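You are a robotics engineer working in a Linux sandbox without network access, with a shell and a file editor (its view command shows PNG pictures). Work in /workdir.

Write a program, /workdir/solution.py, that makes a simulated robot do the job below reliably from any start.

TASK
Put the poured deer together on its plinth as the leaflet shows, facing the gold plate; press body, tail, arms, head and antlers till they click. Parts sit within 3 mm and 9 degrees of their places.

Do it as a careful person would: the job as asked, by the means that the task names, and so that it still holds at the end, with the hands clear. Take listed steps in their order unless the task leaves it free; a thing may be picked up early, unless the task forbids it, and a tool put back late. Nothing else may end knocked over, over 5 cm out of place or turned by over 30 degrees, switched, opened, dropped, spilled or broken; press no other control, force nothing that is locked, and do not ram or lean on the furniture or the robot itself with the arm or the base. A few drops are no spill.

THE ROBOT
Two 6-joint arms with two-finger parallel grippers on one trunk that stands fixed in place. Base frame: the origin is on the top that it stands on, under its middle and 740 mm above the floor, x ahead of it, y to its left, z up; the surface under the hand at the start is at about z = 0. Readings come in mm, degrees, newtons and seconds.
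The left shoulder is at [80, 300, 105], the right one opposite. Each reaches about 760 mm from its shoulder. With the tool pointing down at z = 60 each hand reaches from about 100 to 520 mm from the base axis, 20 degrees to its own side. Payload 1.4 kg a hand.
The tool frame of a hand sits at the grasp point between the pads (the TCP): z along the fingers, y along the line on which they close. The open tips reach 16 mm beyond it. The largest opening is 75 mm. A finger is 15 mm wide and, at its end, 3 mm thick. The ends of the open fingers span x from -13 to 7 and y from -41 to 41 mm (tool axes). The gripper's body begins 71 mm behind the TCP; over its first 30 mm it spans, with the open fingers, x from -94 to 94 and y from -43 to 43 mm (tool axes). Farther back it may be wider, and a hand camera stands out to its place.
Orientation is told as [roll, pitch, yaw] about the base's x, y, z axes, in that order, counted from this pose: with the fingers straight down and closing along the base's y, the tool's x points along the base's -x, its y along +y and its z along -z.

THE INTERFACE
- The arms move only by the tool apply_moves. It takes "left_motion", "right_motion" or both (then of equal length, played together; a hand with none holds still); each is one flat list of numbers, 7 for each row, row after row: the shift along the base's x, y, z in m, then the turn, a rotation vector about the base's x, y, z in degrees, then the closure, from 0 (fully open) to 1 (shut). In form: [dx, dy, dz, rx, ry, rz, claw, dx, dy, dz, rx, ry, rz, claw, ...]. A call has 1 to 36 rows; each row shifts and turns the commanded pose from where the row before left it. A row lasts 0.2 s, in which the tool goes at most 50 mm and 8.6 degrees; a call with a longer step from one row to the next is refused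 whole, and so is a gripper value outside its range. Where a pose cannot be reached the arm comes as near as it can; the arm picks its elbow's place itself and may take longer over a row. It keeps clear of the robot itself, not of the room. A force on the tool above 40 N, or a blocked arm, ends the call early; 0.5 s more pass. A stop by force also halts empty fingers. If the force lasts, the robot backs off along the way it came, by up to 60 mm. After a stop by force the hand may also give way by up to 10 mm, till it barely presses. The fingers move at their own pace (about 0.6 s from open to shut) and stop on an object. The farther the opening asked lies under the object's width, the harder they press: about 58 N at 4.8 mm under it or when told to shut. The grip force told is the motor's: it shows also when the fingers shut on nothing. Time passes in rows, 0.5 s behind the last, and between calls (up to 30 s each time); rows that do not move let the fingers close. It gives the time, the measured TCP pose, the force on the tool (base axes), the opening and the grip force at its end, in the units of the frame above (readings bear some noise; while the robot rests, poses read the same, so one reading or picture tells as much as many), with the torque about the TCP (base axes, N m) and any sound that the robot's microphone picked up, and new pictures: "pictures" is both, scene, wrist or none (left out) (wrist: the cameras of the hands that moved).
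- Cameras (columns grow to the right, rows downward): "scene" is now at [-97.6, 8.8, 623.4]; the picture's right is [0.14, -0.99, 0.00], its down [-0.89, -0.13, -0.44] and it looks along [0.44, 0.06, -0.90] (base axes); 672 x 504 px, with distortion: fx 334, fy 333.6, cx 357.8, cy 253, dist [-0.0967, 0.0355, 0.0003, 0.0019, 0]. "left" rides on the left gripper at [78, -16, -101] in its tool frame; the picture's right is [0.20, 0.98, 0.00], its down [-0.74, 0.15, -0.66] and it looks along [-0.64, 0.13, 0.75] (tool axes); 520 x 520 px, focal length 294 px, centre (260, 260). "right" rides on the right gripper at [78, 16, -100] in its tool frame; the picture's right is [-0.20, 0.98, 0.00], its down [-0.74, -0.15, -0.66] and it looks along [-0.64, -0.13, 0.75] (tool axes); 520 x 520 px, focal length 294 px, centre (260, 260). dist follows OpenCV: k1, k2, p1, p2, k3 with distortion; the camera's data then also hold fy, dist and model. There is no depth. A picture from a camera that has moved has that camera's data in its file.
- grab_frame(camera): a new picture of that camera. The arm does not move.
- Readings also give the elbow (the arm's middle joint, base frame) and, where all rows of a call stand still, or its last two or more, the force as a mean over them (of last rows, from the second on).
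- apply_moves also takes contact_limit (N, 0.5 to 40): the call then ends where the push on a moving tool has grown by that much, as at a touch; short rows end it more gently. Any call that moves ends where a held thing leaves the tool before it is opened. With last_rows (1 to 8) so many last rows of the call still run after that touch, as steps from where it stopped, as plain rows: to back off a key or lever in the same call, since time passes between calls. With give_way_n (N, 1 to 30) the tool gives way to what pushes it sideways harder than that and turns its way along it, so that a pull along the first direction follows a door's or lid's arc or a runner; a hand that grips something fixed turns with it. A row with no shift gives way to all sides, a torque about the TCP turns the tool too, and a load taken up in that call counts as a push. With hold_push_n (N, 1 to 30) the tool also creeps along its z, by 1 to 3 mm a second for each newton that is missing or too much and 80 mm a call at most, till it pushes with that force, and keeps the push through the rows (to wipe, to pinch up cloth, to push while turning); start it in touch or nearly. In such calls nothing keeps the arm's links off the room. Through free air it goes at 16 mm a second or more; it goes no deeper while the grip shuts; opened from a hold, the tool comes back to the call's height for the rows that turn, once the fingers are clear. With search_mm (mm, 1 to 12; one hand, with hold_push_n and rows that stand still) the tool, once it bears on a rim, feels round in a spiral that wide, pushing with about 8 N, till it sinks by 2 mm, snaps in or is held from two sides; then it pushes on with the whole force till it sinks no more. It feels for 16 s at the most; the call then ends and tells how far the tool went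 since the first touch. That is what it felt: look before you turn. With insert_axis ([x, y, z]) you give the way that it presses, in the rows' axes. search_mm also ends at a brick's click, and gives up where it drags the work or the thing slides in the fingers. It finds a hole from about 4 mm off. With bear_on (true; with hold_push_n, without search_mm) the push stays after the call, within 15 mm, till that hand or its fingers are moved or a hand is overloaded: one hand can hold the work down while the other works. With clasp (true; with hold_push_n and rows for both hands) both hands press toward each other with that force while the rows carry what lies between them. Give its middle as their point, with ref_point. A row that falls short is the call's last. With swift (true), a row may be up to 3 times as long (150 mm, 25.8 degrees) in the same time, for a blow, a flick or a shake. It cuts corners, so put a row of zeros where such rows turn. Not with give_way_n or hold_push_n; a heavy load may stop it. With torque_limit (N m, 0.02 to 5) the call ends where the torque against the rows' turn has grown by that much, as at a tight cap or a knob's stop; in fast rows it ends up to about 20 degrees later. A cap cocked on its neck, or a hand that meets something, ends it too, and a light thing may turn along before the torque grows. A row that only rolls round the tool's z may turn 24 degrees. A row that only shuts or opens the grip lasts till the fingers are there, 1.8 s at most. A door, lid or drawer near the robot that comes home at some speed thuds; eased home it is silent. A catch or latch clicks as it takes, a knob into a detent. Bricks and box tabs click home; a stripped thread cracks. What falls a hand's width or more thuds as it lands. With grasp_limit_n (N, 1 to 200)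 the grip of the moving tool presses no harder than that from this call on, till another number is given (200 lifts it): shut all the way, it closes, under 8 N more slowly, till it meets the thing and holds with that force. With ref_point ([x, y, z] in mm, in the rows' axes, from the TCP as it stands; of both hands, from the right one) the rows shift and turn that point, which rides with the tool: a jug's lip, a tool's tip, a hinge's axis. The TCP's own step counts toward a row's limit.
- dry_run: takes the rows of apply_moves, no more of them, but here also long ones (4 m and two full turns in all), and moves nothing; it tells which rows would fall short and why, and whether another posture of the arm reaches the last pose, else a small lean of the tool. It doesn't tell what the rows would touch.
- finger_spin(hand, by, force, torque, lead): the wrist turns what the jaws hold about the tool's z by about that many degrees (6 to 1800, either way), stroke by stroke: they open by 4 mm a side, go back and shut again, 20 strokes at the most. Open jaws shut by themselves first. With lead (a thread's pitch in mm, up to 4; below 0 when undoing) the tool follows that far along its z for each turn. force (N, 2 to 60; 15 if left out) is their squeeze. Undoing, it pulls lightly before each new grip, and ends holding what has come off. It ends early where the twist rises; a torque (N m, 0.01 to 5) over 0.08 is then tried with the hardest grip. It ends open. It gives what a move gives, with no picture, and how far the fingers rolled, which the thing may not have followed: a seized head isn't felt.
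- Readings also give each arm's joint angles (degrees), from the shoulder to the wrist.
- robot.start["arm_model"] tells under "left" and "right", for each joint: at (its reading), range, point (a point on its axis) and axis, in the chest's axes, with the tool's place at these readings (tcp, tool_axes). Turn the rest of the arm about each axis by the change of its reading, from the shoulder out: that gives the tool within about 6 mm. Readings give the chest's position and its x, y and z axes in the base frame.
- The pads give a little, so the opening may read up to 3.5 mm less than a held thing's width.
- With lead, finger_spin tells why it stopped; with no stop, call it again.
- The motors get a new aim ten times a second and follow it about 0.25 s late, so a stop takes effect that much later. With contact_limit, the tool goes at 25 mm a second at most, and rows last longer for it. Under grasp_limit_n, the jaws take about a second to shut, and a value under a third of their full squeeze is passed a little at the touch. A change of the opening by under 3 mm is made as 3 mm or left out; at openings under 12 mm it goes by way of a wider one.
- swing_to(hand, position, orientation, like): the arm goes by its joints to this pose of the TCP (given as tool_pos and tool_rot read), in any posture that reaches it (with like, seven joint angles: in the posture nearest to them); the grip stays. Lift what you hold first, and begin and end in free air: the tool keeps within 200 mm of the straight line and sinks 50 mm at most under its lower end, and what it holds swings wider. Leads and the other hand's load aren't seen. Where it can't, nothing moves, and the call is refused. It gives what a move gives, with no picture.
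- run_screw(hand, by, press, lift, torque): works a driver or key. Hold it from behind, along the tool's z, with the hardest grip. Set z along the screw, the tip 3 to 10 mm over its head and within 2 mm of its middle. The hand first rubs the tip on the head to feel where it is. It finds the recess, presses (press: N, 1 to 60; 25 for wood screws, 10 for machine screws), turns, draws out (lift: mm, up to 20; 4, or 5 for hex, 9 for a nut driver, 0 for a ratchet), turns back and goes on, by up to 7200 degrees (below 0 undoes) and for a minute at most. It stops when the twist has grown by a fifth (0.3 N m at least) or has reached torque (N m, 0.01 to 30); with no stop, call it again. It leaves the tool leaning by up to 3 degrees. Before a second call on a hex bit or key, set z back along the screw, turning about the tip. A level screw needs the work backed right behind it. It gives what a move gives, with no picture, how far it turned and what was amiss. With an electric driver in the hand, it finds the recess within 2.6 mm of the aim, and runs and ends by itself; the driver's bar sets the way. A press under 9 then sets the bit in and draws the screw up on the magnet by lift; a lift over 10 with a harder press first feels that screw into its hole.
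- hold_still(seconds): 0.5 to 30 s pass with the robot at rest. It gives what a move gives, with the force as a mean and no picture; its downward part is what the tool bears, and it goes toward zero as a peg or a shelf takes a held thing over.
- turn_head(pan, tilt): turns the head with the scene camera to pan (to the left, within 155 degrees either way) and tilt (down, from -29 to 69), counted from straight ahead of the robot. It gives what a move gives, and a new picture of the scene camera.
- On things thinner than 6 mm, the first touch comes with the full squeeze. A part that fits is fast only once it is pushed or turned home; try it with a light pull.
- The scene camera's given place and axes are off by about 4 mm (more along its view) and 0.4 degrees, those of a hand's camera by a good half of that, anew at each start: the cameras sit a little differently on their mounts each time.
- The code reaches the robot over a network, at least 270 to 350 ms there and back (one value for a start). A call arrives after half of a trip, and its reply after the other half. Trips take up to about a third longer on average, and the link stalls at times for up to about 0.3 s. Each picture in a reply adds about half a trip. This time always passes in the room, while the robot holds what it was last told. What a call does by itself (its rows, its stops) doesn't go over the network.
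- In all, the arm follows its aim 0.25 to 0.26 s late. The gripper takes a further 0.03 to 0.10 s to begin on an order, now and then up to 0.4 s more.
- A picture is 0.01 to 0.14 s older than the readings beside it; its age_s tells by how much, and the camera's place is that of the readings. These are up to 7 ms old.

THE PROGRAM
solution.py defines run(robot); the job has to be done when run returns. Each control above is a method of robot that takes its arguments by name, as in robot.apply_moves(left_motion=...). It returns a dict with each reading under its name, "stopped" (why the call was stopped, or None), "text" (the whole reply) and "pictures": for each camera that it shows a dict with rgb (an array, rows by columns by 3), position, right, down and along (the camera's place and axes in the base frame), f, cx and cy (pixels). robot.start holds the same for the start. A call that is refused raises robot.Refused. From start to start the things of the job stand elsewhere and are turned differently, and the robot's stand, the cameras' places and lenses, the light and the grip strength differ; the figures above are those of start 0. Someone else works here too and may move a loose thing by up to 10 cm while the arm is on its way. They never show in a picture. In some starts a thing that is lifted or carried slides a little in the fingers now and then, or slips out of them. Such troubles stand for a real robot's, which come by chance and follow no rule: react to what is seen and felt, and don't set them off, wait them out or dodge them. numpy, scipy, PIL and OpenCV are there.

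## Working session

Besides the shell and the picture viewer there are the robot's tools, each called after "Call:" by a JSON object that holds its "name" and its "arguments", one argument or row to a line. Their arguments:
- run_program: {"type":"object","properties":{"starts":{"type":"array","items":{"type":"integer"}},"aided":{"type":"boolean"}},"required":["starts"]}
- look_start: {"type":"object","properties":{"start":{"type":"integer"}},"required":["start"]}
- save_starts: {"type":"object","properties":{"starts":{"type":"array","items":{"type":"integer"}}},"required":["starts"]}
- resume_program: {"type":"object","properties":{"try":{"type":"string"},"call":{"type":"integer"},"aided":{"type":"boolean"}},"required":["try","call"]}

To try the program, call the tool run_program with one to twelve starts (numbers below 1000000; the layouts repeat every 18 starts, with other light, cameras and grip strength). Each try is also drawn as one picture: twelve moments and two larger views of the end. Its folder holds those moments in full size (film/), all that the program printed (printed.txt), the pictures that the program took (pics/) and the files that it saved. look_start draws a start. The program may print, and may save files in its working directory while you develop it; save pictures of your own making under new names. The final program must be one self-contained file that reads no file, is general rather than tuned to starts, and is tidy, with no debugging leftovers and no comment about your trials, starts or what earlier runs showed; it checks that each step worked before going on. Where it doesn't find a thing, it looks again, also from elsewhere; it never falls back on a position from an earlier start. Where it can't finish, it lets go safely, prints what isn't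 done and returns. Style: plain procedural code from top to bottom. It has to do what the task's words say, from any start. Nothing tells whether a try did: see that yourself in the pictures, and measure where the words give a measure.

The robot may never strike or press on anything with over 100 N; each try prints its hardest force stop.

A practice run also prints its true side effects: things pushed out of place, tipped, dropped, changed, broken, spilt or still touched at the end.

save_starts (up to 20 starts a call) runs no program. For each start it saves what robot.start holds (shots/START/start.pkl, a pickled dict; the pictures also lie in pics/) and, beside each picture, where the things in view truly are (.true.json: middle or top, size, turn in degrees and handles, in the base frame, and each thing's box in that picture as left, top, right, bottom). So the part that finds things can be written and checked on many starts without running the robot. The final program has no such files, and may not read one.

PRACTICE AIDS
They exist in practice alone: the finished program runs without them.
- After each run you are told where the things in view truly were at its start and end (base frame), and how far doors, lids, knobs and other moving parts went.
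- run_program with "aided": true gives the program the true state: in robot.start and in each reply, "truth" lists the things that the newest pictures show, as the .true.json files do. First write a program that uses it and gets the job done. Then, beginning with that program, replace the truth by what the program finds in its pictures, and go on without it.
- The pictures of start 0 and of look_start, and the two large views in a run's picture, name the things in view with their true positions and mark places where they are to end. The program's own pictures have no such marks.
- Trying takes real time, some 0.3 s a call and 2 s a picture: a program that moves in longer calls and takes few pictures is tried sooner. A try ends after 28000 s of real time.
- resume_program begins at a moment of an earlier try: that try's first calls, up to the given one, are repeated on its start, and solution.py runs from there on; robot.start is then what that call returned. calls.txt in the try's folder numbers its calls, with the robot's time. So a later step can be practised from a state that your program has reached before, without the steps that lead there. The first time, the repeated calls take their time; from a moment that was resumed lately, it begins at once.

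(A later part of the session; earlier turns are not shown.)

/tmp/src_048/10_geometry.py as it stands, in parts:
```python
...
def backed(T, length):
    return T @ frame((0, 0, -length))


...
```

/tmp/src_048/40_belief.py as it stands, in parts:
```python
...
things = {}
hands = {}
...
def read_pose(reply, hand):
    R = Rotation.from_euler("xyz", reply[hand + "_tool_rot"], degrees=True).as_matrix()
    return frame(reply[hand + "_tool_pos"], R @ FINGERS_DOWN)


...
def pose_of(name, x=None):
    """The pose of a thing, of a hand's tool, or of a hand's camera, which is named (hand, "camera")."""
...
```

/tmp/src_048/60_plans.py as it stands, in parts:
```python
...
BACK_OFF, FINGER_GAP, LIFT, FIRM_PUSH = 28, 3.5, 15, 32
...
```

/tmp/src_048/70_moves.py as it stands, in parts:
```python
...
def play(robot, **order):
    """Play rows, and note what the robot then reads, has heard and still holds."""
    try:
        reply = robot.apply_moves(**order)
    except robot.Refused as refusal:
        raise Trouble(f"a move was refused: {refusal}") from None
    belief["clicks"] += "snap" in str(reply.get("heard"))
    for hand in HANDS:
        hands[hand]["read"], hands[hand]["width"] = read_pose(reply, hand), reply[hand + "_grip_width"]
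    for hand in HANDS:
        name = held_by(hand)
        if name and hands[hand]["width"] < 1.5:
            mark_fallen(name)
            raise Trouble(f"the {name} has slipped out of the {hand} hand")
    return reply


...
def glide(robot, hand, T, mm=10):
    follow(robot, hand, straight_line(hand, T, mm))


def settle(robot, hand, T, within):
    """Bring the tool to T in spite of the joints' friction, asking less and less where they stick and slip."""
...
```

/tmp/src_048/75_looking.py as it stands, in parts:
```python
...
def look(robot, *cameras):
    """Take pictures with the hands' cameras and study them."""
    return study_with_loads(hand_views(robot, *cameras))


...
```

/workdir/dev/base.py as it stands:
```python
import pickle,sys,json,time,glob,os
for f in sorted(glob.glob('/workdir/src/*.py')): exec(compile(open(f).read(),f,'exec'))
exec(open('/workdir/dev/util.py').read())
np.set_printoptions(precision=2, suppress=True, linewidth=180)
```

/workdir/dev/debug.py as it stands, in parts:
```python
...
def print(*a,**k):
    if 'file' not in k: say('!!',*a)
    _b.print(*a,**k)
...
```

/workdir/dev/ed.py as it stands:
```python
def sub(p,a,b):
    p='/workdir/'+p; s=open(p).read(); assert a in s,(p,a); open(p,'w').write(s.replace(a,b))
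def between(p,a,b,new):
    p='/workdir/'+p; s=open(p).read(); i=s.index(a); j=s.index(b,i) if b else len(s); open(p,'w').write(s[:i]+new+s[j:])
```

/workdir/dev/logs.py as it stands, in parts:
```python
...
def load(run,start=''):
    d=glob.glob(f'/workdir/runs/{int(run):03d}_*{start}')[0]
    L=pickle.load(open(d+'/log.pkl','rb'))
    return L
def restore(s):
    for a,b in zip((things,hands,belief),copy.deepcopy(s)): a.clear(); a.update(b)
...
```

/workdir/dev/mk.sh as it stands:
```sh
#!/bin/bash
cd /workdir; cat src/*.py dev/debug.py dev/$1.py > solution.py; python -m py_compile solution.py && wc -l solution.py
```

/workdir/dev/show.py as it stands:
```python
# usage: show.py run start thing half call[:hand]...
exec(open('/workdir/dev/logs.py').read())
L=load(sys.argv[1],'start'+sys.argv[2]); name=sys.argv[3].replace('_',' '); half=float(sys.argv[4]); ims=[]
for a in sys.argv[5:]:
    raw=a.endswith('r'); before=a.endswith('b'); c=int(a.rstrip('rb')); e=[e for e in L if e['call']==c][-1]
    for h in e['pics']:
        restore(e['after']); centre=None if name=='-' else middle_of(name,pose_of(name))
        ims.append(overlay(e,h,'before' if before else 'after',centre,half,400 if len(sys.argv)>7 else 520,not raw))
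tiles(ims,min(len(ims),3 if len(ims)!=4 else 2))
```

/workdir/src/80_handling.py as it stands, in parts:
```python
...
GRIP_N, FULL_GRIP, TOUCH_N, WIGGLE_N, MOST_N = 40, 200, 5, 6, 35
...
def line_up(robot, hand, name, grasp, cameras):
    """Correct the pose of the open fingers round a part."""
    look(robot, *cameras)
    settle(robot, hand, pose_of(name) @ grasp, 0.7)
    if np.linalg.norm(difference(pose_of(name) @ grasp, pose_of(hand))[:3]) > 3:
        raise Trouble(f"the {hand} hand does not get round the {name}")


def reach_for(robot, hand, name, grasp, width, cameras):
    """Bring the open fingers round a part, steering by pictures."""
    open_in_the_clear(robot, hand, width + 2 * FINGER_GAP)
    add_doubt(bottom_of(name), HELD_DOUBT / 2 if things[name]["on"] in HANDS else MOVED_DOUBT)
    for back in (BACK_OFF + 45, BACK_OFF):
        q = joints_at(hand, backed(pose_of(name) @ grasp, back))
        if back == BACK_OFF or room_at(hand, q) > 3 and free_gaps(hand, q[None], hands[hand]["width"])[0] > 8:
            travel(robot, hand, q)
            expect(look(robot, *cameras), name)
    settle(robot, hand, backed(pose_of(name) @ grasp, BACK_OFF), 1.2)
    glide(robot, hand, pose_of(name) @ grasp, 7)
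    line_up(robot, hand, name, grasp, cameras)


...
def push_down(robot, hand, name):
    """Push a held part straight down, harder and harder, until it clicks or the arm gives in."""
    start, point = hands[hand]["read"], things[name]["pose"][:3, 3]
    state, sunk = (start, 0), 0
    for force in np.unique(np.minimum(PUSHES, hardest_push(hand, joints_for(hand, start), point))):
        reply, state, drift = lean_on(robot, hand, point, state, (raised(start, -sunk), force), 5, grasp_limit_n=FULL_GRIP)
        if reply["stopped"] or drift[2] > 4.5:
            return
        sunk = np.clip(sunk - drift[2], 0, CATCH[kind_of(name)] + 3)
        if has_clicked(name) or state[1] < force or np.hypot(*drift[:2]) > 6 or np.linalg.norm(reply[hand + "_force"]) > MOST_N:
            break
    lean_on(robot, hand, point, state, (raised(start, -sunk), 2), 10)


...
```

Call:
{"name": "run_program", "arguments": {
  "starts": [325,336,337,338,339,340,341,342,343,344,345,346]
}}

```text
start 325: the program ran to its end; ended at 1345 s after 561 calls; force stops 0; side effects: none; picture: runs/057_start325/film.png
truly, at the start (base frame, mm): figure plinth middle [414.0, 221.0, 32.0], turned 7.0 degrees; deer leg middle [156.0, -31.0, 18.0], turned -61.0 degrees; deer leg middle [309.0, 7.0, 18.0], turned 111.0 degrees; bell collar middle [272.0, -104.0, 6.0], turned -22.0 degrees; deer body middle [475.0, 28.0, 37.0], turned -121.0 degrees; deer head middle [172.0, 211.0, 23.0], turned -2.0 degrees; deer tail middle [415.0, -143.0, 51.0], turned -87.0 degrees; deer arm middle [251.0, -257.0, 10.0], turned 139.0 degrees; antler middle [402.0, -102.0, 61.0], turned -177.0 degrees; deer arm middle [312.0, -178.0, 10.0], turned -42.0 degrees; antler middle [408.0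, -227.0, 61.0], turned 3.0 degrees; figure parts rack middle [411.0, -143.0, 22.0], turned -87.0 degrees; deer leaflet middle [654.0, 61.0, 133.0], turned -95.0 degrees
truly, at the end (base frame, mm): figure plinth middle [414.0, 221.0, 32.0], turned 7.0 degrees; deer leg middle [398.0, 219.0, 32.0], turned 179.0 degrees; bell collar middle [415.0, 216.0, 106.0], turned 8.0 degrees; deer body middle [414.0, 226.0, 87.0], turned 8.0 degrees; deer head middle [415.0, 217.0, 136.0], turned 9.0 degrees; deer tail middle [410.0, 254.0, 74.0], turned 7.0 degrees; antler middle [433.0, 224.0, 176.0], turned 9.0 degrees; deer arm middle [379.0, 216.0, 89.0], turned 8.0 degrees; antler middle [393.0, 218.0, 175.0], turned 9.0 degrees
The deer is put together.

start 336: the program ran to its end; ended at 1308 s after 513 calls; force stops 1, the hardest at 40 N; side effects: none; picture: runs/057_start336/film.png
truly, at the start (base frame, mm): figure plinth middle [156.0, -13.0, 32.0], turned -129.0 degrees; deer leg middle [362.0, -12.0, 18.0], turned 74.0 degrees; deer leg middle [318.0, 244.0, 18.0], turned -179.0 degrees; bell collar middle [172.0, -237.0, 6.0], turned 86.0 degrees; deer body middle [221.0, 177.0, 37.0], turned -109.0 degrees; deer head middle [414.0, 275.0, 23.0], turned 144.0 degrees; deer tail middle [385.0, -221.0, 51.0], turned -101.0 degrees; deer arm middle [408.0, 73.0, 10.0], turned 78.0 degrees; antler middle [382.0, -178.0, 61.0], turned 169.0 degrees; deer arm middle [260.0, -161.0, 10.0], turned -92.0 degrees; antler middle [357.0, -301.0, 61.0], turned -11.0 degrees; figure parts rack middle [381.0, -221.0, 22.0], turned -101.0 degrees; deer leaflet middle [598.0, -53.0, 133.0], turned -85.0 degrees
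truly, at the end (base frame, mm): figure plinth middle [156.0, -13.0, 32.0], turned -129.0 degrees; deer leg middle [167.0, 1.0, 32.0], turned -130.0 degrees; deer leg middle [145.0, -26.0, 32.0], turned 84.0 degrees; bell collar middle [152.0, -10.0, 106.0], turned -128.0 degrees; deer body middle [160.0, -16.0, 87.0], turned -129.0 degrees; deer head middle [153.0, -10.0, 136.0], turned -129.0 degrees; deer tail middle [182.0, -34.0, 74.0], turned -130.0 degrees; deer arm middle [133.0, -41.0, 89.0], turned -130.0 degrees; antler middle [144.0, -27.0, 177.0], turned -129.0 degrees; deer arm middle [179.0, 15.0, 89.0], turned -130.0 degrees; antler middle [170.0, 5.0, 175.0], turned -128.0 degrees
collar: the right arm stopped on its way: stopped in row 2 (right hand): the force on the tool passed its limit at 40 N (the readings are from after the stop); the commanded pose is now the measured one
The deer is put together.

start 337: the program ran to its end; ended at 1259 s after 493 calls; force stops 0; side effects: none; picture: runs/057_start337/film.png
truly, at the start (base frame, mm): figure plinth middle [403.0, 187.0, 32.0], turned -145.0 degrees; deer leg middle [317.0, 10.0, 18.0], turned 46.0 degrees; deer leg middle [336.0, 315.0, 18.0], turned 42.0 degrees; bell collar middle [221.0, 19.0, 6.0], turned -144.0 degrees; deer body middle [156.0, 180.0, 37.0], turned -125.0 degrees; deer head middle [248.0, 179.0, 23.0], turned 92.0 degrees; deer tail middle [377.0, -147.0, 51.0], turned -105.0 degrees; deer arm middle [483.0, -141.0, 10.0], turned 19.0 degrees; antler middle [377.0, -104.0, 61.0], turned 165.0 degrees; deer arm middle [270.0, -195.0, 10.0], turned -169.0 degrees; antler middle [344.0, -225.0, 61.0], turned -15.0 degrees; figure parts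 rack middle [373.0, -146.0, 22.0], turned -105.0 degrees; deer leaflet middle [612.0, 200.0, 133.0], turned -94.0 degrees
truly, at the end (base frame, mm): figure plinth middle [403.0, 183.0, 32.0], turned -151.0 degrees; deer leg middle [388.0, 175.0, 32.0], turned -36.0 degrees; bell collar middle [401.0, 186.0, 106.0], turned -153.0 degrees; deer body middle [405.0, 178.0, 87.0], turned -151.0 degrees; deer head middle [401.0, 187.0, 136.0], turned -151.0 degrees; deer tail middle [419.0, 153.0, 74.0], turned -150.0 degrees; deer arm middle [371.0, 165.0, 89.0], turned -151.0 degrees; antler middle [386.0, 174.0, 176.0], turned -151.0 degrees; antler middle [422.0, 194.0, 175.0], turned -151.0 degrees
collar: the collar is not where it should be
The deer is put together.

start 338: the program ran to its end; ended at 1439 s after 584 calls; force stops 0; side effects: none; picture: runs/057_start338/film.png
truly, at the start (base frame, mm): figure plinth middle [377.0, 95.0, 32.0], turned -167.0 degrees; deer leg middle [127.0, -8.0, 18.0], turned 115.0 degrees; deer leg middle [325.0, -11.0, 18.0], turned -63.0 degrees; bell collar middle [169.0, -175.0, 6.0], turned 44.0 degrees; deer body middle [352.0, 247.0, 37.0], turned 46.0 degrees; deer head middle [338.0, 370.0, 23.0], turned 60.0 degrees; deer tail middle [338.0, -178.0, 51.0], turned -69.0 degrees; deer arm middle [194.0, 26.0, 10.0], turned 54.0 degrees; antler middle [312.0, -143.0, 61.0], turned -159.0 degrees; deer arm middle [405.0, -177.0, 8.0], turned 112.0 degrees; antler middle [358.0, -261.0, 61.0], turned 21.0 degrees; figure parts rack middle [334.0, -180.0, 22.0], turned -69.0 degrees; deer leaflet middle [618.0, 88.0, 133.0], turned -88.0 degrees
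truly, at the end (base frame, mm): figure plinth middle [377.0, 95.0, 32.0], turned -167.0 degrees; deer leg middle [361.0, 91.0, 32.0], turned 37.0 degrees; bell collar middle [377.0, 99.0, 106.0], turned -170.0 degrees; deer body middle [378.0, 90.0, 87.0], turned -167.0 degrees; deer head middle [377.0, 99.0, 136.0], turned -167.0 degrees; deer tail middle [385.0, 61.0, 74.0], turned -165.0 degrees; deer arm middle [342.0, 86.0, 89.0], turned -167.0 degrees; antler middle [360.0, 91.0, 177.0], turned -167.0 degrees; antler middle [400.0, 100.0, 175.0], turned -167.0 degrees
head: the head is not where it should be
The deer is put together.

start 339: the program ran to its end; ended at 1713 s after 619 calls; force stops 0; side effects: none; picture: runs/057_start339/film.png
truly, at the start (base frame, mm): figure plinth middle [349.0, -62.0, 32.0], turned 91.0 degrees; deer leg middle [490.0, -45.0, 18.0], turned 93.0 degrees; deer leg middle [292.0, 230.0, 18.0], turned -140.0 degrees; bell collar middle [110.0, -189.0, 6.0], turned -41.0 degrees; deer body middle [276.0, 121.0, 37.0], turned -63.0 degrees; deer head middle [178.0, -4.0, 23.0], turned 47.0 degrees; deer tail middle [408.0, -246.0, 51.0], turned -61.0 degrees; deer arm middle [481.0, -401.0, 10.0], turned 107.0 degrees; antler middle [378.0, -215.0, 61.0], turned -151.0 degrees; antler middle [439.0, -325.0, 61.0], turned 29.0 degrees; figure parts rack middle [405.0, -248.0, 22.0], turned -61.0 degrees; deer leaflet middle [645.0, -117.0, 133.0], turned -93.0 degrees
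truly, at the end (base frame, mm): figure plinth middle [350.0, -61.0, 32.0], turned 92.0 degrees; deer leg middle [349.0, -45.0, 32.0], turned 174.0 degrees; deer leg middle [350.0, -78.0, 32.0], turned -127.0 degrees; bell collar middle [355.0, -61.0, 106.0], turned 92.0 degrees; deer body middle [345.0, -62.0, 87.0], turned 92.0 degrees; deer head middle [353.0, -61.0, 135.0], turned 92.0 degrees; deer tail middle [316.0, -63.0, 74.0], turned 92.0 degrees; deer arm middle [348.0, -26.0, 89.0], turned 92.0 degrees; antler middle [348.0, -41.0, 176.0], turned 90.0 degrees; deer arm middle [351.0, -97.0, 89.0], turned 92.0 degrees; antler middle [349.0, -82.0, 176.0], turned 92.0 degrees
body: the body has slipped out of the left hand
body: the body has slipped out of the right hand
The deer is put together.

start 340: the program ran to its end; ended at 1363 s after 504 calls; force stops 0; side effects: none; picture: runs/057_start340/film.png
truly, at the start (base frame, mm): figure plinth middle [394.0, 94.0, 32.0], turned -90.0 degrees; deer leg middle [188.0, 263.0, 18.0], turned 22.0 degrees; deer leg middle [392.0, 335.0, 18.0], turned 98.0 degrees; bell collar middle [429.0, -28.0, 6.0], turned -48.0 degrees; deer body middle [381.0, 202.0, 37.0], turned -2.0 degrees; deer head middle [454.0, 451.0, 23.0], turned 99.0 degrees; deer tail middle [287.0, -172.0, 51.0], turned -79.0 degrees; deer arm middle [288.0, 213.0, 10.0], turned 149.0 degrees; antler middle [268.0, -133.0, 61.0], turned -169.0 degrees; deer arm middle [225.0, 115.0, 10.0], turned -4.0 degrees; antler middle [292.0, -256.0, 61.0], turned 11.0 degrees; figure parts rack middle [283.0, -173.0, 22.0], turned -79.0 degrees; deer leaflet middle [625.0, 50.0, 133.0], turned -97.0 degrees
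truly, at the end (base frame, mm): figure plinth middle [395.0, 91.0, 32.0], turned -94.0 degrees; deer leg middle [394.0, 74.0, 32.0], turned 17.0 degrees; deer leg middle [396.0, 108.0, 32.0], turned -129.0 degrees; bell collar middle [390.0, 91.0, 106.0], turned -94.0 degrees; deer body middle [400.0, 91.0, 87.0], turned -94.0 degrees; deer head middle [391.0, 92.0, 135.0], turned -93.0 degrees; deer tail middle [429.0, 89.0, 74.0], turned -93.0 degrees; deer arm middle [392.0, 55.0, 89.0], turned -95.0 degrees; antler middle [394.0, 71.0, 176.0], turned -92.0 degrees; deer arm middle [398.0, 127.0, 89.0], turned -96.0 degrees; antler middle [396.0, 112.0, 176.0], turned -95.0 degrees
The deer is put together.

start 341: the program ran to its end; ended at 1592 s after 635 calls; force stops 0; side effects: none; picture: runs/057_start341/film.png
truly, at the start (base frame, mm): figure plinth middle [429.0, 180.0, 32.0], turned -72.0 degrees; deer leg middle [463.0, 8.0, 18.0], turned -48.0 degrees; deer leg middle [235.0, 170.0, 18.0], turned -52.0 degrees; bell collar middle [313.0, 127.0, 6.0], turned -91.0 degrees; deer body middle [251.0, 268.0, 37.0], turned -44.0 degrees; deer head middle [484.0, 442.0, 23.0], turned 140.0 degrees; deer tail middle [333.0, -129.0, 51.0], turned -91.0 degrees; deer arm middle [229.0, -82.0, 10.0], turned 14.0 degrees; antler middle [323.0, -87.0, 61.0], turned 179.0 degrees; deer arm middle [242.0, 67.0, 10.0], turned -151.0 degrees; antler middle [320.0, -213.0, 61.0], turned -1.0 degrees; figure parts rack middle [329.0, -129.0, 22.0], turned -91.0 degrees; deer leaflet middle [645.0, 125.0, 133.0], turned -84.0 degrees
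truly, at the end (base frame, mm): figure plinth middle [430.0, 180.0, 32.0], turned -73.0 degrees; deer leg middle [435.0, 164.0, 32.0], turned -67.0 degrees; deer leg middle [425.0, 196.0, 32.0], turned 102.0 degrees; bell collar middle [425.0, 179.0, 106.0], turned -72.0 degrees; deer body middle [435.0, 182.0, 87.0], turned -73.0 degrees; deer head middle [426.0, 180.0, 136.0], turned -74.0 degrees; deer tail middle [463.0, 190.0, 74.0], turned -73.0 degrees; deer arm middle [440.0, 146.0, 89.0], turned -75.0 degrees; antler middle [435.0, 162.0, 177.0], turned -75.0 degrees; deer arm middle [420.0, 215.0, 89.0], turned -74.0 degrees; antler middle [424.0, 202.0, 175.0], turned -74.0 degrees
orange arm: the orange arm does not click
blue antler: the fingers missed the blue antler
The deer is put together.

start 342: the program ran to its end; ended at 1189 s after 454 calls; force stops 0; side effects: none; picture: runs/057_start342/film.png
truly, at the start (base frame, mm): figure plinth middle [196.0, 44.0, 32.0], turned -109.0 degrees; deer leg middle [153.0, 228.0, 18.0], turned 179.0 degrees; deer leg middle [285.0, 173.0, 18.0], turned 28.0 degrees; bell collar middle [494.0, -184.0, 6.0], turned 89.0 degrees; deer body middle [345.0, 87.0, 37.0], turned -157.0 degrees; deer head middle [310.0, 409.0, 23.0], turned -176.0 degrees; deer tail middle [348.0, -90.0, 51.0], turned -91.0 degrees; deer arm middle [168.0, -120.0, 10.0], turned -53.0 degrees; antler middle [337.0, -48.0, 61.0], turned 179.0 degrees; deer arm middle [391.0, -327.0, 10.0], turned 111.0 degrees; antler middle [336.0, -174.0, 61.0], turned -1.0 degrees; deer leaflet middle [577.0, 189.0, 133.0], turned -79.0 degrees; figure parts rack middle [344.0, -90.0, 22.0], turned -91.0 degrees
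truly, at the end (base frame, mm): figure plinth middle [193.0, 38.0, 32.0], turned -109.0 degrees; deer leg middle [198.0, 54.0, 32.0], turned 112.0 degrees; deer leg middle [187.0, 21.0, 32.0], turned -31.0 degrees; bell collar middle [188.0, 39.0, 106.0], turned -111.0 degrees; deer body middle [197.0, 36.0, 87.0], turned -109.0 degrees; deer head middle [189.0, 39.0, 135.0], turned -109.0 degrees; deer tail middle [225.0, 26.0, 74.0], turned -110.0 degrees; deer arm middle [180.0, 4.0, 89.0], turned -110.0 degrees; antler middle [186.0, 20.0, 176.0], turned -110.0 degrees; deer arm middle [204.0, 71.0, 89.0], turned -110.0 degrees; antler middle [200.0, 58.0, 175.0], turned -110.0 degrees
The deer is put together.

start 343: the program ran to its end; ended at 1635 s after 606 calls; force stops 0; side effects: none; picture: runs/057_start343/film.png
truly, at the start (base frame, mm): figure plinth middle [414.0, 221.0, 32.0], turned 7.0 degrees; deer leg middle [156.0, -31.0, 18.0], turned -61.0 degrees; deer leg middle [309.0, 7.0, 18.0], turned 111.0 degrees; bell collar middle [272.0, -104.0, 6.0], turned -22.0 degrees; deer body middle [475.0, 28.0, 37.0], turned -121.0 degrees; deer head middle [172.0, 211.0, 23.0], turned -2.0 degrees; deer tail middle [415.0, -143.0, 51.0], turned -87.0 degrees; deer arm middle [251.0, -257.0, 10.0], turned 139.0 degrees; antler middle [402.0, -102.0, 61.0], turned -177.0 degrees; deer arm middle [312.0, -178.0, 10.0], turned -42.0 degrees; antler middle [408.0, -227.0, 61.0], turned 3.0 degrees; figure parts rack middle [411.0, -143.0, 22.0], turned -87.0 degrees; deer leaflet middle [654.0, 61.0, 133.0], turned -95.0 degrees
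truly, at the end (base frame, mm): figure plinth middle [414.0, 221.0, 32.0], turned 7.0 degrees; deer leg middle [398.0, 219.0, 32.0], turned 179.0 degrees; bell collar middle [415.0, 216.0, 106.0], turned 8.0 degrees; deer body middle [414.0, 226.0, 87.0], turned 7.0 degrees; deer head middle [414.0, 217.0, 135.0], turned 7.0 degrees; deer tail middle [410.0, 254.0, 74.0], turned 7.0 degrees; antler middle [433.0, 223.0, 176.0], turned 7.0 degrees; deer arm middle [379.0, 216.0, 89.0], turned 7.0 degrees; antler middle [393.0, 218.0, 175.0], turned 8.0 degrees
gold antler: the gold antler has slipped out of the left hand
gold antler: the gold antler has slipped out of the right hand
The deer is put together.

start 344: the program ran to its end; ended at 1755 s after 723 calls; force stops 0; side effects: none; picture: runs/057_start344/film.png
truly, at the start (base frame, mm): figure plinth middle [202.0, 221.0, 32.0], turned -161.0 degrees; deer leg middle [286.0, -54.0, 18.0], turned -26.0 degrees; deer leg middle [273.0, 14.0, 18.0], turned -159.0 degrees; bell collar middle [409.0, -58.0, 6.0], turned -35.0 degrees; deer body middle [523.0, 247.0, 37.0], turned 31.0 degrees; deer head middle [199.0, 87.0, 23.0], turned -84.0 degrees; deer tail middle [389.0, -264.0, 51.0], turned -99.0 degrees; deer arm middle [216.0, -110.0, 10.0], turned -93.0 degrees; antler middle [384.0, -221.0, 61.0], turned 171.0 degrees; deer arm middle [221.0, -222.0, 10.0], turned 144.0 degrees; antler middle [365.0, -346.0, 61.0], turned -9.0 degrees; figure parts rack middle [385.0, -264.0, 22.0], turned -99.0 degrees; deer leaflet middle [624.0, -83.0, 133.0], turned -99.0 degrees
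truly, at the end (base frame, mm): figure plinth middle [239.0, 220.0, 32.0], turned 176.0 degrees; deer leg middle [223.0, 221.0, 32.0], turned -72.0 degrees; bell collar middle [240.0, 225.0, 106.0], turned 172.0 degrees; deer body middle [239.0, 215.0, 87.0], turned 176.0 degrees; deer head middle [240.0, 224.0, 135.0], turned 175.0 degrees; deer tail middle [237.0, 186.0, 74.0], turned 178.0 degrees; deer arm middle [204.0, 223.0, 89.0], turned 175.0 degrees; antler middle [220.0, 222.0, 176.0], turned 174.0 degrees; deer arm middle [275.0, 218.0, 89.0], turned 176.0 degrees; antler middle [261.0, 219.0, 175.0], turned 174.0 degrees
The deer is put together.

start 345: the program ran to its end; ended at 1610 s after 646 calls; force stops 0; side effects: none; picture: runs/057_start345/film.png
truly, at the start (base frame, mm): figure plinth middle [180.0, 83.0, 32.0], turned 2.0 degrees; deer leg middle [489.0, -57.0, 18.0], turned -172.0 degrees; deer leg middle [396.0, -70.0, 18.0], turned -150.0 degrees; bell collar middle [383.0, -1.0, 6.0], turned -35.0 degrees; deer body middle [510.0, 242.0, 37.0], turned 109.0 degrees; deer head middle [311.0, 356.0, 23.0], turned 159.0 degrees; deer tail middle [292.0, -172.0, 51.0], turned -96.0 degrees; deer arm middle [465.0, -321.0, 10.0], turned 153.0 degrees; antler middle [286.0, -129.0, 61.0], turned 174.0 degrees; deer arm middle [245.0, -178.0, 10.0], turned -50.0 degrees; antler middle [272.0, -254.0, 61.0], turned -6.0 degrees; figure parts rack middle [289.0, -171.0, 22.0], turned -96.0 degrees; deer leaflet middle [666.0, -35.0, 133.0], turned -91.0 degrees
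truly, at the end (base frame, mm): figure plinth middle [208.0, 110.0, 32.0], turned -20.0 degrees; deer leg middle [192.0, 116.0, 32.0], turned 84.0 degrees; bell collar middle [207.0, 106.0, 106.0], turned -19.0 degrees; deer body middle [210.0, 114.0, 87.0], turned -20.0 degrees; deer head middle [206.0, 106.0, 135.0], turned -21.0 degrees; deer tail middle [220.0, 142.0, 74.0], turned -20.0 degrees; deer arm middle [242.0, 98.0, 89.0], turned -19.0 degrees; antler middle [226.0, 103.0, 176.0], turned -22.0 degrees; deer arm middle [174.0, 122.0, 89.0], turned -20.0 degrees; antler middle [188.0, 118.0, 175.0], turned -20.0 degrees
collar: the fingers missed the collar
The deer is put together.

start 346: the program ran to its end; ended at 1309 s after 488 calls; force stops 0; side effects: none; picture: runs/057_start346/film.png
truly, at the start (base frame, mm): figure plinth middle [297.0, 70.0, 32.0], turned -147.0 degrees; deer leg middle [205.0, 260.0, 18.0], turned -176.0 degrees; deer leg middle [297.0, 230.0, 18.0], turned 80.0 degrees; bell collar middle [158.0, -118.0, 6.0], turned -125.0 degrees; deer body middle [128.0, 47.0, 37.0], turned 87.0 degrees; deer head middle [125.0, 178.0, 23.0], turned -167.0 degrees; deer tail middle [323.0, -149.0, 51.0], turned -72.0 degrees; deer arm middle [394.0, -333.0, 10.0], turned -81.0 degrees; antler middle [299.0, -113.0, 61.0], turned -162.0 degrees; deer arm middle [425.0, 74.0, 10.0], turned -63.0 degrees; antler middle [338.0, -233.0, 61.0], turned 18.0 degrees; figure parts rack middle [319.0, -150.0, 22.0], turned -72.0 degrees; deer leaflet middle [582.0, 111.0, 133.0], turned -90.0 degrees
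truly, at the end (base frame, mm): figure plinth middle [296.0, 70.0, 32.0], turned -148.0 degrees; deer leg middle [310.0, 79.0, 32.0], turned 38.0 degrees; deer leg middle [282.0, 61.0, 32.0], turned 20.0 degrees; bell collar middle [294.0, 74.0, 106.0], turned -148.0 degrees; deer body middle [299.0, 66.0, 87.0], turned -148.0 degrees; deer head middle [294.0, 74.0, 135.0], turned -148.0 degrees; deer tail middle [314.0, 41.0, 74.0], turned -147.0 degrees; deer arm middle [266.0, 51.0, 89.0], turned -149.0 degrees; antler middle [280.0, 59.0, 176.0], turned -149.0 degrees; deer arm middle [327.0, 89.0, 89.0], turned -149.0 degrees; antler middle [314.0, 81.0, 176.0], turned -147.0 degrees
The deer is put together.
```

```bash
cd /workdir; grep -H "END collar" runs/057_*/out.txt | cut -c10-; grep -n -B14 -A14 "stopped on its way" runs/057_start336/out.txt | cut -c1-190; python - <<'P'
import re,glob
for d in sorted(glob.glob('runs/057_*')):
    L=open(d+'/out.txt').read().split('\n')
    on=False; out=[]
    for l in L:
        if 'plan head' in l: on='to body' in l or 'PRESS' in l
        elif 'plan gold' in l: on=False
        if 'left collar on body' in l: out.append('collar '+l.split()[-1])
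        if not on: continue
        m=re.search(r'down \[(.*?)\]',l)
        if m: v=[float(x) for x in m[1].split()]; out.append(f'down {v[2]:.1f}')
        m=re.search(r'lean (\d+) .*moved \[(.*?)\]',l)
        if m and int(m[1])>6: v=[float(x) for x in m[2].split()]; out.append(f'{m[1]}:{v[2]:.1f}')
        elif m and int(m[1])==2: v=[float(x) for x in m[2].split()]; out.append(f'end {v[2]:.1f}')
        if 'snap' in l: out.append('SNAP')
        if '!!' in l: out.append(l[6:50])
    print(d[5:],' '.join(out))
P
```

```text
start325/out.txt:[558] END collar [-0.3 -0.3  0.3  0.2  1.2  0.8]
start336/out.txt:[510] END collar [ 0.1 -0.4  0.4  0.9  0.1  1.4]
start337/out.txt:[490] END collar [ 0.1  0.6  0.4  0.7 -0.3 -1.1]
start338/out.txt:[581] END collar [-0.2  0.5  0.5  0.6 -0.3 -1.9]
start339/out.txt:[616] END collar [-0.3 -0.4  0.4  0.5  0.1 -0.8]
start340/out.txt:[501] END collar [ 0.2 -0.1  0.5  0.7 -0.2 -0.6]
start341/out.txt:[632] END collar [-0.2  0.1  0.4  0.5  0.4  0.6]
start342/out.txt:[451] END collar [ 0.   0.   0.3 -0.   0.5 -2.2]
start343/out.txt:[603] END collar [ 0.  -0.   0.5  0.   0.9  0.8]
start344/out.txt:[720] END collar [-0.1 -0.3  0.5  0.9  0.4 -2.1]
start345/out.txt:[643] END collar [-0.2  0.2  0.4 -0.5  0.   0.5]
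start346/out.txt:[484] END collar [ 0.3  0.2  0.5  0.6 -0.7 -0.3]
174-[308] look r body:95 coll:100 plin:97 goan:98 sele:100 rack:92
175-[310] look r coll:100 plin:97 sele:97 rack:92
176-[312] look r coll:100 plin:100 sele:96 rack:96
177-[312] above [-0.2 -0.2  2.6 -0.5  0.4  0. ]
178-[313]   ~ stopped in row 6 (right hand): touch
179-[313] down [-1.3 -1.3  1.  -0.8  0.6  0.1] F [0.0, -0.2, -0.3]
180-[314] look r coll:100 plin:100 sele:100 rack:97
181-[317] look r body:100 goan:100 right:87 coll:100 plin:95 sele:100 rack:92
182-[317] left collar on None 
183-[317] plan collar right to body 1.3 pad [ 0.  0. 10.] tilt 0 0 1s
184-[320] look r goan:91 right:92 coll:97 rack:91
185-[322] look r right:92 coll:98 rack:95
186-[326] look r right:92 coll:98 rack:91
187-[327]   ~ stopped in row 2 (right hand): the force on the tool passed its limit at 40 N (the readings are from after the stop); the commanded pose is now the measured one
188:[328] !! collar: the right arm stopped on its way: stopped in row 2 (right hand): the force on the tool passed its limit at 40 N (the readings are from after the stop); the commanded pos
189-[337] look r right:78 body:87 plin:97 orar:96 grar:98 sele:76 tail:100 file:81
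190-[339] look r body:92 blan:100 right:95 coll:100 goan:89 sele:88 orar:96 rack:87
191-[339] plan collar right to body 2.0 pad [ 0.  0. 10.] tilt 7 7 1s
192-[342] look r goan:100 right:91 coll:100 blan:94 plin:100 rack:89
193-[344] look r right:89 coll:100 blan:96 rack:88
194-[348] look r right:80 coll:97 blan:97 rack:88
195-[351] grip collar [-0.2 -0.3 -1.2 -0.   0.1  0.1] 31.4 31.2
196-[353] look r blan:98 coll:99 rack:89
197-[353] plan collar right to body 2.1 pad [1. 1. 9.] tilt 7 9 0s
198-[355] look r sele:91 plin:90 body:86 orar:99 coll:100 grar:95 tail:95
199-[357] look r grar:93 orar:100 plin:94 body:95 coll:99 tail:88 sele:100
200-[361] look lr left:96 plin:97 body:93 grar:100 goan:87 coll:98 file:100 tail:94 orar:99 sele:97
201-[364] look lr left:96 plin:97 body:90 grar:100 goan:87 coll:95 file:100 tail:95 orar:100 sele:97
202-[364] above [-0.8  0.1 27.   0.5 -0.2 -0. ]
057_start325 collar 0.2] down 8.4 12:-4.0 17:-5.7 22:-8.4 SNAP 27:-13.1 end -8.2
057_start336 collar 0.9] down 8.8 12:-4.3 17:-6.0 22:-9.4 SNAP 27:-16.6 end -8.5
057_start337 collar -0.2] down 8.4 12:-4.1 17:-6.0 SNAP 22:-11.2 end -8.4
057_start338 collar 0.5] down 8.4 12:-3.6 17:-5.6 SNAP 22:-10.1 end -7.5
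057_start339 collar 0.2] down 8.3 12:-3.1 17:-4.2 22:-7.2 SNAP 27:-12.9 end -8.1
057_start340 collar -0.1] down 8.0 12:-4.2 17:-5.6 22:-7.9 SNAP 27:-14.9 end -8.4
057_start341 collar -0.3] down 8.1 12:-4.8 17:-6.5 SNAP 22:-11.4 end -8.7
057_start342 collar 0.2] down 8.7 12:-3.7 17:-5.3 22:-8.4 SNAP 27:-13.5 end -8.5
057_start343 collar ] down 8.1 12:-3.8 17:-5.6 SNAP 22:-10.5 end -7.8
057_start344 collar 0.1] down 8.6 12:-2.8 17:-3.9 22:-5.4 SNAP 27:-11.0 end -8.2
057_start345 collar 0.5] down 8.4 12:-2.9 17:-4.4 SNAP 22:-8.3 end -8.1
057_start346 collar -0.8] down 8.8 12:-3.6 17:-5.3 22:-8.1 SNAP 27:-15.6 end -8.2
```

```bash
cd /workdir; export OMP_NUM_THREADS=1; python - <<'P'
exec(open('/workdir/dev/logs.py').read())
M=pickle.load(open('runs/057_start336/moves.pkl','rb'))
for c,k,kw,r in M:
    if 320<=c<=329:
        m=np.array(kw.get('right_motion',[0]*7)).reshape(-1,7)
        print(c,len(m),'sum',(m[:,:3].sum(0)*1000).round(1),m[:,3:6].sum(0).round(1),'->',r['right_tool_pos'],r['right_tool_rot'],'F',r['right_force'],'T',r['right_torque'],r['right_grip_width'],r.get('right_joint angles'))
L=load(57,'start336')
e=[e for e in L if e['call']==326][-1]; restore(e['after']); print(pose_of('right')[:3,3],pose_of('collar')[:3,3], {n:pose_of(n)[:3,3].round() for n in things if things[n]['on'] is None})
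P
python dev/show.py 57 336 - 60 322 326 339 348
```

```text
320 1 sum [0. 0. 0.] [0. 0. 0.] -> [240.9, -194.4, 96.2] [2.3, 1.5, -63.8] F [-0.3, 0.1, -0.3] T [-0.01, -0.02, 0.03] 38.2 [16.9, -15.1, 0.0, 124.5, 68.5, 88.2, 80.7]
321 4 sum [ -0.7  -0.8 -45.6] [ 0.3 -0.2 -1.3] -> [236.9, -195.3, 51.7] [2.6, 1.7, -65.3] F [0.7, 0.2, -0.1] T [0.04, 0.02, 0.02] 38.2 [16.6, -14.5, 0.0, 134.4, 57.8, 87.9, 82.0]
322 1 sum [0. 0. 0.] [0. 0. 0.] -> [236.8, -195.2, 51.7] [2.6, 1.7, -65.2] F [-0.3, 0.0, -0.1] T [-0.03, 0.02, -0.02] 38.2 [16.7, -14.5, 0.0, 134.4, 57.8, 87.9, 82.0]
323 1 sum [ 3.5  0.5 -1. ] [0. 0. 0.] -> [239.0, -194.8, 50.3] [2.4, 1.8, -65.3] F [-0.6, -0.9, 0.8] T [-0.02, 0.02, 0.02] 38.2 [16.7, -13.8, 0.0, 134.3, 57.3, 87.9, 82.0]
324 1 sum [1.1 0.1 0.3] [ 0.  -0.2  0.1] -> [241.2, -194.6, 50.5] [2.5, 1.8, -65.4] F [-1.1, -0.2, -0.6] T [0.01, 0.01, 0.01] 38.2 [16.5, -13.4, 0.0, 133.8, 57.3, 87.9, 81.9]
325 4 sum [ -1.3  -0.1 -27.8] [-0.  -0.1  0.2] -> [242.6, -193.2, 31.2] [3.0, 1.7, -65.0] F [0.0, -1.5, 9.2] T [-0.11, 0.18, 0.06] 38.2 [16.8, -11.7, 0.0, 137.3, 51.7, 87.9, 81.9]
326 1 sum [0. 0. 0.] [0. 0. 0.] -> [242.6, -193.3, 31.3] [3.0, 1.7, -65.0] F [0.0, -1.9, 8.4] T [-0.15, 0.14, 0.02] 38.2 [16.8, -11.7, 0.0, 137.3, 51.7, 87.9, 81.9]
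327 2 sum [-3.1 -1.  -8.8] [-0.2  0.4  0. ] -> [238.4, -194.0, 19.9] [2.6, 2.0, -65.1] F [0.7, -0.7, -1.0] T [0.0, -0.03, -0.01] 38.2 [16.6, -11.1, 0.0, 139.6, 49.2, 87.7, 81.8]
328 3 sum [0. 0. 0.] [0. 0. 0.] -> [238.5, -194.1, 19.8] [2.6, 1.9, -65.1] F [0.0, 0.0, 0.0] T [-0.01, 0.02, -0.03] 38.2 [16.7, -11.1, 0.0, 139.6, 49.2, 87.7, 81.8]
329 1 sum [0 0 0] [0 0 0] -> [238.5, -194.1, 19.8] [2.6, 1.9, -65.1] F [-0.1, -0.1, 0.5] T [0.02, 0.03, 0.01] 38.2 [16.7, -11.1, 0.0, 139.6, 49.2, 87.7, 81.8]
[ 239.31 -198.41   27.77] [ 236.72 -200.31   -0.  ] {'leaflet': array([594., -54.,   0.]), 'rack': array([ 378., -222.,   -0.]), 'head': array([412., 271.,  -0.]), 'collar': array([ 237., -200.,   -0.]), 'plinth': array([153., -11.,   0.])}
```

View /workdir/view/a.png

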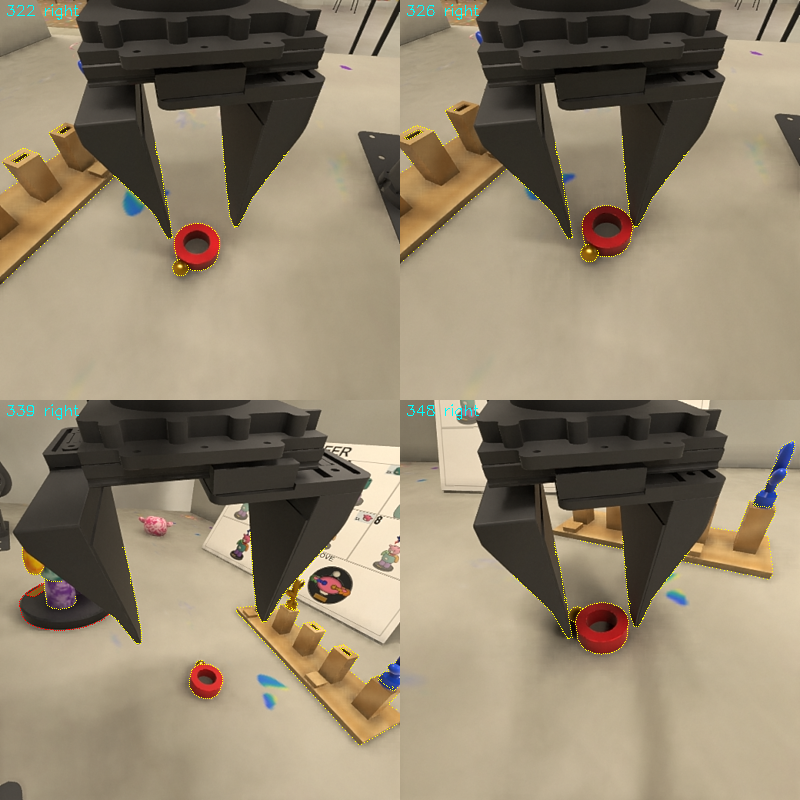

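```bash
cd /workdir; cat > dev/drift.py <<'P'
import pickle,glob,sys,re,numpy as np
out=[]
for d in sorted(g for p in sys.argv[1:] for g in glob.glob(f'/workdir/runs/{p}_*')):
    M=pickle.load(open(d+'/moves.pkl','rb')); T=open(d+'/out.txt').read()
    grips={int(m[1]):m[2] for m in re.finditer(r'\[(\d+)\] grip ([a-z ]+) \[',T)}
    for c,name in grips.items():
        i=c-1; h='left' if 'left_motion' in M[i][2] else 'right'
        j=i
        while 'pictures' not in M[j][2]: j-=1
        # correction after the last look, and the move before it
        if h+'_motion' not in M[j-1][2] or h+'_tool_pos' not in M[j-2][3]: continue
        m=np.array(M[j-1][2][h+'_motion']).reshape(-1,7); way=m[:,:3].sum(0)*1000
        if np.linalg.norm(way)<8: continue
        u=way/np.linalg.norm(way)
        fix=np.array(M[j+1][2][h+'_motion']).reshape(-1,7)[:,:3].sum(0)*1000 if h+'_motion' in M[j+1][2] else np.zeros(3)
        F=np.array(M[j][3][h+'_force'])
        out.append((np.linalg.norm(fix-u*(fix@u)),fix@u,np.linalg.norm(F),name,d[-12:],j+1))
a=np.array([o[:3] for o in out]); print(len(a),'aside pct',np.percentile(a[:,0],[50,90,97,99,100]).round(1),'short pct',np.percentile(a[:,1],[50,90,97,99,100]).round(1),'F',np.percentile(a[:,2],[50,90,97,99,100]).round(1))
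for o in sorted(out,key=lambda o:-o[1])[:10]: print(np.round(o[:3],1),*o[3:])
P
python dev/drift.py 045 046 047 057; grep -h -B3 -A1 "!!" runs/057_start33[78]/out.txt runs/057_start34[15]/out.txt | cut -c1-170
```

```text
837 aside pct [1.2 2.6 3.5 4.3 7.2] short pct [0.8 3.3 4.6 5.3 6.6] F [0.8 1.3 1.7 1.9 3.8]
[2.  6.6 0.6] second leg 45_start1023 102
[1.9 6.  0.7] collar 045_start262 561
[1.5 5.8 0.3] orange arm 046_start284 236
[1.7 5.7 0.5] second leg 045_start263 118
[0.3 5.6 1.1] tail 047_start313 156
[4.  5.4 1.1] first leg 046_start268 58
[1.4 5.4 1.4] collar 057_start342 300
[0.8 5.3 1.4] collar 047_start300 388
[2.4 5.3 0.5] collar 046_start272 377
[2.7 5.2 0.8] gold antler 045_start265 452
[311] plan collar left to body 2.8 pad [ 0. -0. 10.] tilt 7 7 1s
[314] look l left:93 head:89 coll:99 orar:100
[316] look l left:93 head:85 orar:97 rack:88
[316] !! collar: the collar is not where it should be
[322] seek collar
--
[490] look l left:96 head:80 body:78 plin:100 goan:80 orar:100 blan:94 tail:97
[490] left blue antler on head [-0.1 -0.1  0.2  0.1 -0.2  0.3]
[490] END collar [ 0.1  0.6  0.4  0.7 -0.3 -1.1]
[493] !! The deer is put together.
[493] real time 1810 cpu 257 MB 387
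--
[395] left collar on body [ 0.3 -0.2  0.6  1.  -0.5  0.5]
[396] plan head left to None 5.4 pad [-1. -5. 15.] tilt 0 0 2s
[400] look l left:94
[400] !! head: the head is not where it should be
[406] seek head
--
[581] look l left:92 head:80 body:86 goan:56 plin:100 orar:98 blan:91 tail:100
[581] left blue antler on head [-0.2 -0.1  0.3  0.  -0.2  0. ]
[581] END collar [-0.2  0.5  0.5  0.6 -0.3 -1.9]
[584] !! The deer is put together.
[584] real time 2038 cpu 312 MB 406
--
[289] held orange arm 0.00 moved [0. 0. 0. 0. 0. 0.]
[292] look l left:88 body:84 plin:100 file:91 tail:82
[292] left orange arm on body [ 0.9  0.5  1.  -0.1 -0.5 -0.9]
[292] !! orange arm: the orange arm does not click
[300] look l sele:82 tail:93 left:97 plin:97 body:90 coll:99 file:81 orar:93
--
[554] grip blue antler [-0.2  0.4 -1.6  0.1  0.1  0.1] 13.9 24.0
[555] look l left:93 blan:91 rack:94
[560] grip blue antler [ 0.1 -0.4  0.6 -0.1 -0.2 -0. ] 13.9 24.0
[560] !! blue antler: the fingers missed the blue antler
[570] look l left:90 plin:97 head:65 grar:85 body:94 file:73 sele:82 coll:63
--
[632] look l left:93 head:76 body:85 grar:94 blan:89 plin:100 goan:50 coll:100 tail:90
[632] left blue antler on head [-0.   0.3 -0.1 -0.7 -0.2 -0.2]
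[632] END collar [-0.2  0.1  0.4  0.5  0.4  0.6]
[635] !! The deer is put together.
[635] real time 2210 cpu 366 MB 412
--
[390] look l left:91 coll:99
[393] look l left:89
[400] grip collar [ 0.5  0.2  0.2 -0.2 -0.2 -0.4] 31.4 38.0
[400] !! collar: the fingers missed the collar
[407] seek collar
--
[643] look l goan:95 left:94 head:82 plin:99 grar:100 body:96 blan:96 coll:100 file:96 tail:100
[643] left blue antler on head [ 0.   0.1  0.  -0.3 -0.1 -0.4]
[643] END collar [-0.2  0.2  0.4 -0.5  0.   0.5]
[646] !! The deer is put together.
[646] real time 2167 cpu 360 MB 428
```

```bash
cd /workdir; python - <<'P'
exec(open('/workdir/dev/ed.py').read())
sub('src/80_handling.py','''    """Correct the pose of the open fingers round a part."""
    look(robot, *cameras)
''','''    """Correct the pose of the open fingers round a part. A fingertip that has landed on it is lifted off first."""
    look(robot, *cameras)
    if hands[hand]["force"] > TOUCH_N:
        settle(robot, hand, backed(pose_of(name) @ grasp, BACK_OFF / 2), 1.2)
''')
sub('src/80_handling.py','''    settle(robot, hand, backed(pose_of(name) @ grasp, BACK_OFF), 1.2)
    glide(robot, hand, pose_of(name) @ grasp, 7)
''','''    for back in (BACK_OFF, BACK_OFF / 2):
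        settle(robot, hand, backed(pose_of(name) @ grasp, back), 1.2 * BACK_OFF / back)
        glide(robot, hand, backed(pose_of(name) @ grasp, back - BACK_OFF / 2), 7)
''')
sub('src/70_moves.py','''        hands[hand]["read"], hands[hand]["width"] = read_pose(reply, hand), reply[hand + "_grip_width"]
''','''        hands[hand].update(read=read_pose(reply, hand), width=reply[hand + "_grip_width"], force=np.linalg.norm(reply[hand + "_force"]))
''')
sub('src/80_handling.py','''np.linalg.norm(reply[hand + "_force"]) > MOST_N''','''hands[hand]["force"] > MOST_N''')
P
sed -n 10,36p src/80_handling.py; grep -n "_force" dev/sim.py | head -3
```

```text
def line_up(robot, hand, name, grasp, cameras):
    """Correct the pose of the open fingers round a part. A fingertip that has landed on it is lifted off first."""
    look(robot, *cameras)
    if hands[hand]["force"] > TOUCH_N:
        settle(robot, hand, backed(pose_of(name) @ grasp, BACK_OFF / 2), 1.2)
    settle(robot, hand, pose_of(name) @ grasp, 0.7)
    if np.linalg.norm(difference(pose_of(name) @ grasp, pose_of(hand))[:3]) > 3:
        raise Trouble(f"the {hand} hand does not get round the {name}")


def reach_for(robot, hand, name, grasp, width, cameras):
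    """Bring the open fingers round a part, steering by pictures."""
    open_in_the_clear(robot, hand, width + 2 * FINGER_GAP)
    add_doubt(bottom_of(name), HELD_DOUBT / 2 if things[name]["on"] in HANDS else MOVED_DOUBT)
    for back in (BACK_OFF + 45, BACK_OFF):
        q = joints_at(hand, backed(pose_of(name) @ grasp, back))
        if back == BACK_OFF or room_at(hand, q) > 3 and free_gaps(hand, q[None], hands[hand]["width"])[0] > 8:
            travel(robot, hand, q)
            expect(look(robot, *cameras), name)
    for back in (BACK_OFF, BACK_OFF / 2):
        settle(robot, hand, backed(pose_of(name) @ grasp, back), 1.2 * BACK_OFF / back)
        glide(robot, hand, backed(pose_of(name) @ grasp, back - BACK_OFF / 2), 7)
    line_up(robot, hand, name, grasp, cameras)
```

```bash
cd /workdir; python - <<'P'
exec(open('/workdir/dev/ed.py').read())
sub('src/80_handling.py','''    for back in (BACK_OFF, BACK_OFF / 2):
        settle(robot, hand, backed(pose_of(name) @ grasp, back), 1.2 * BACK_OFF / back)
''','''    for back, within in ((BACK_OFF, 1.2), (BACK_OFF / 2, 2.2)):
        settle(robot, hand, backed(pose_of(name) @ grasp, back), within)
''')
P
dev/mk.sh full
```

```text
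3003 solution.py
```

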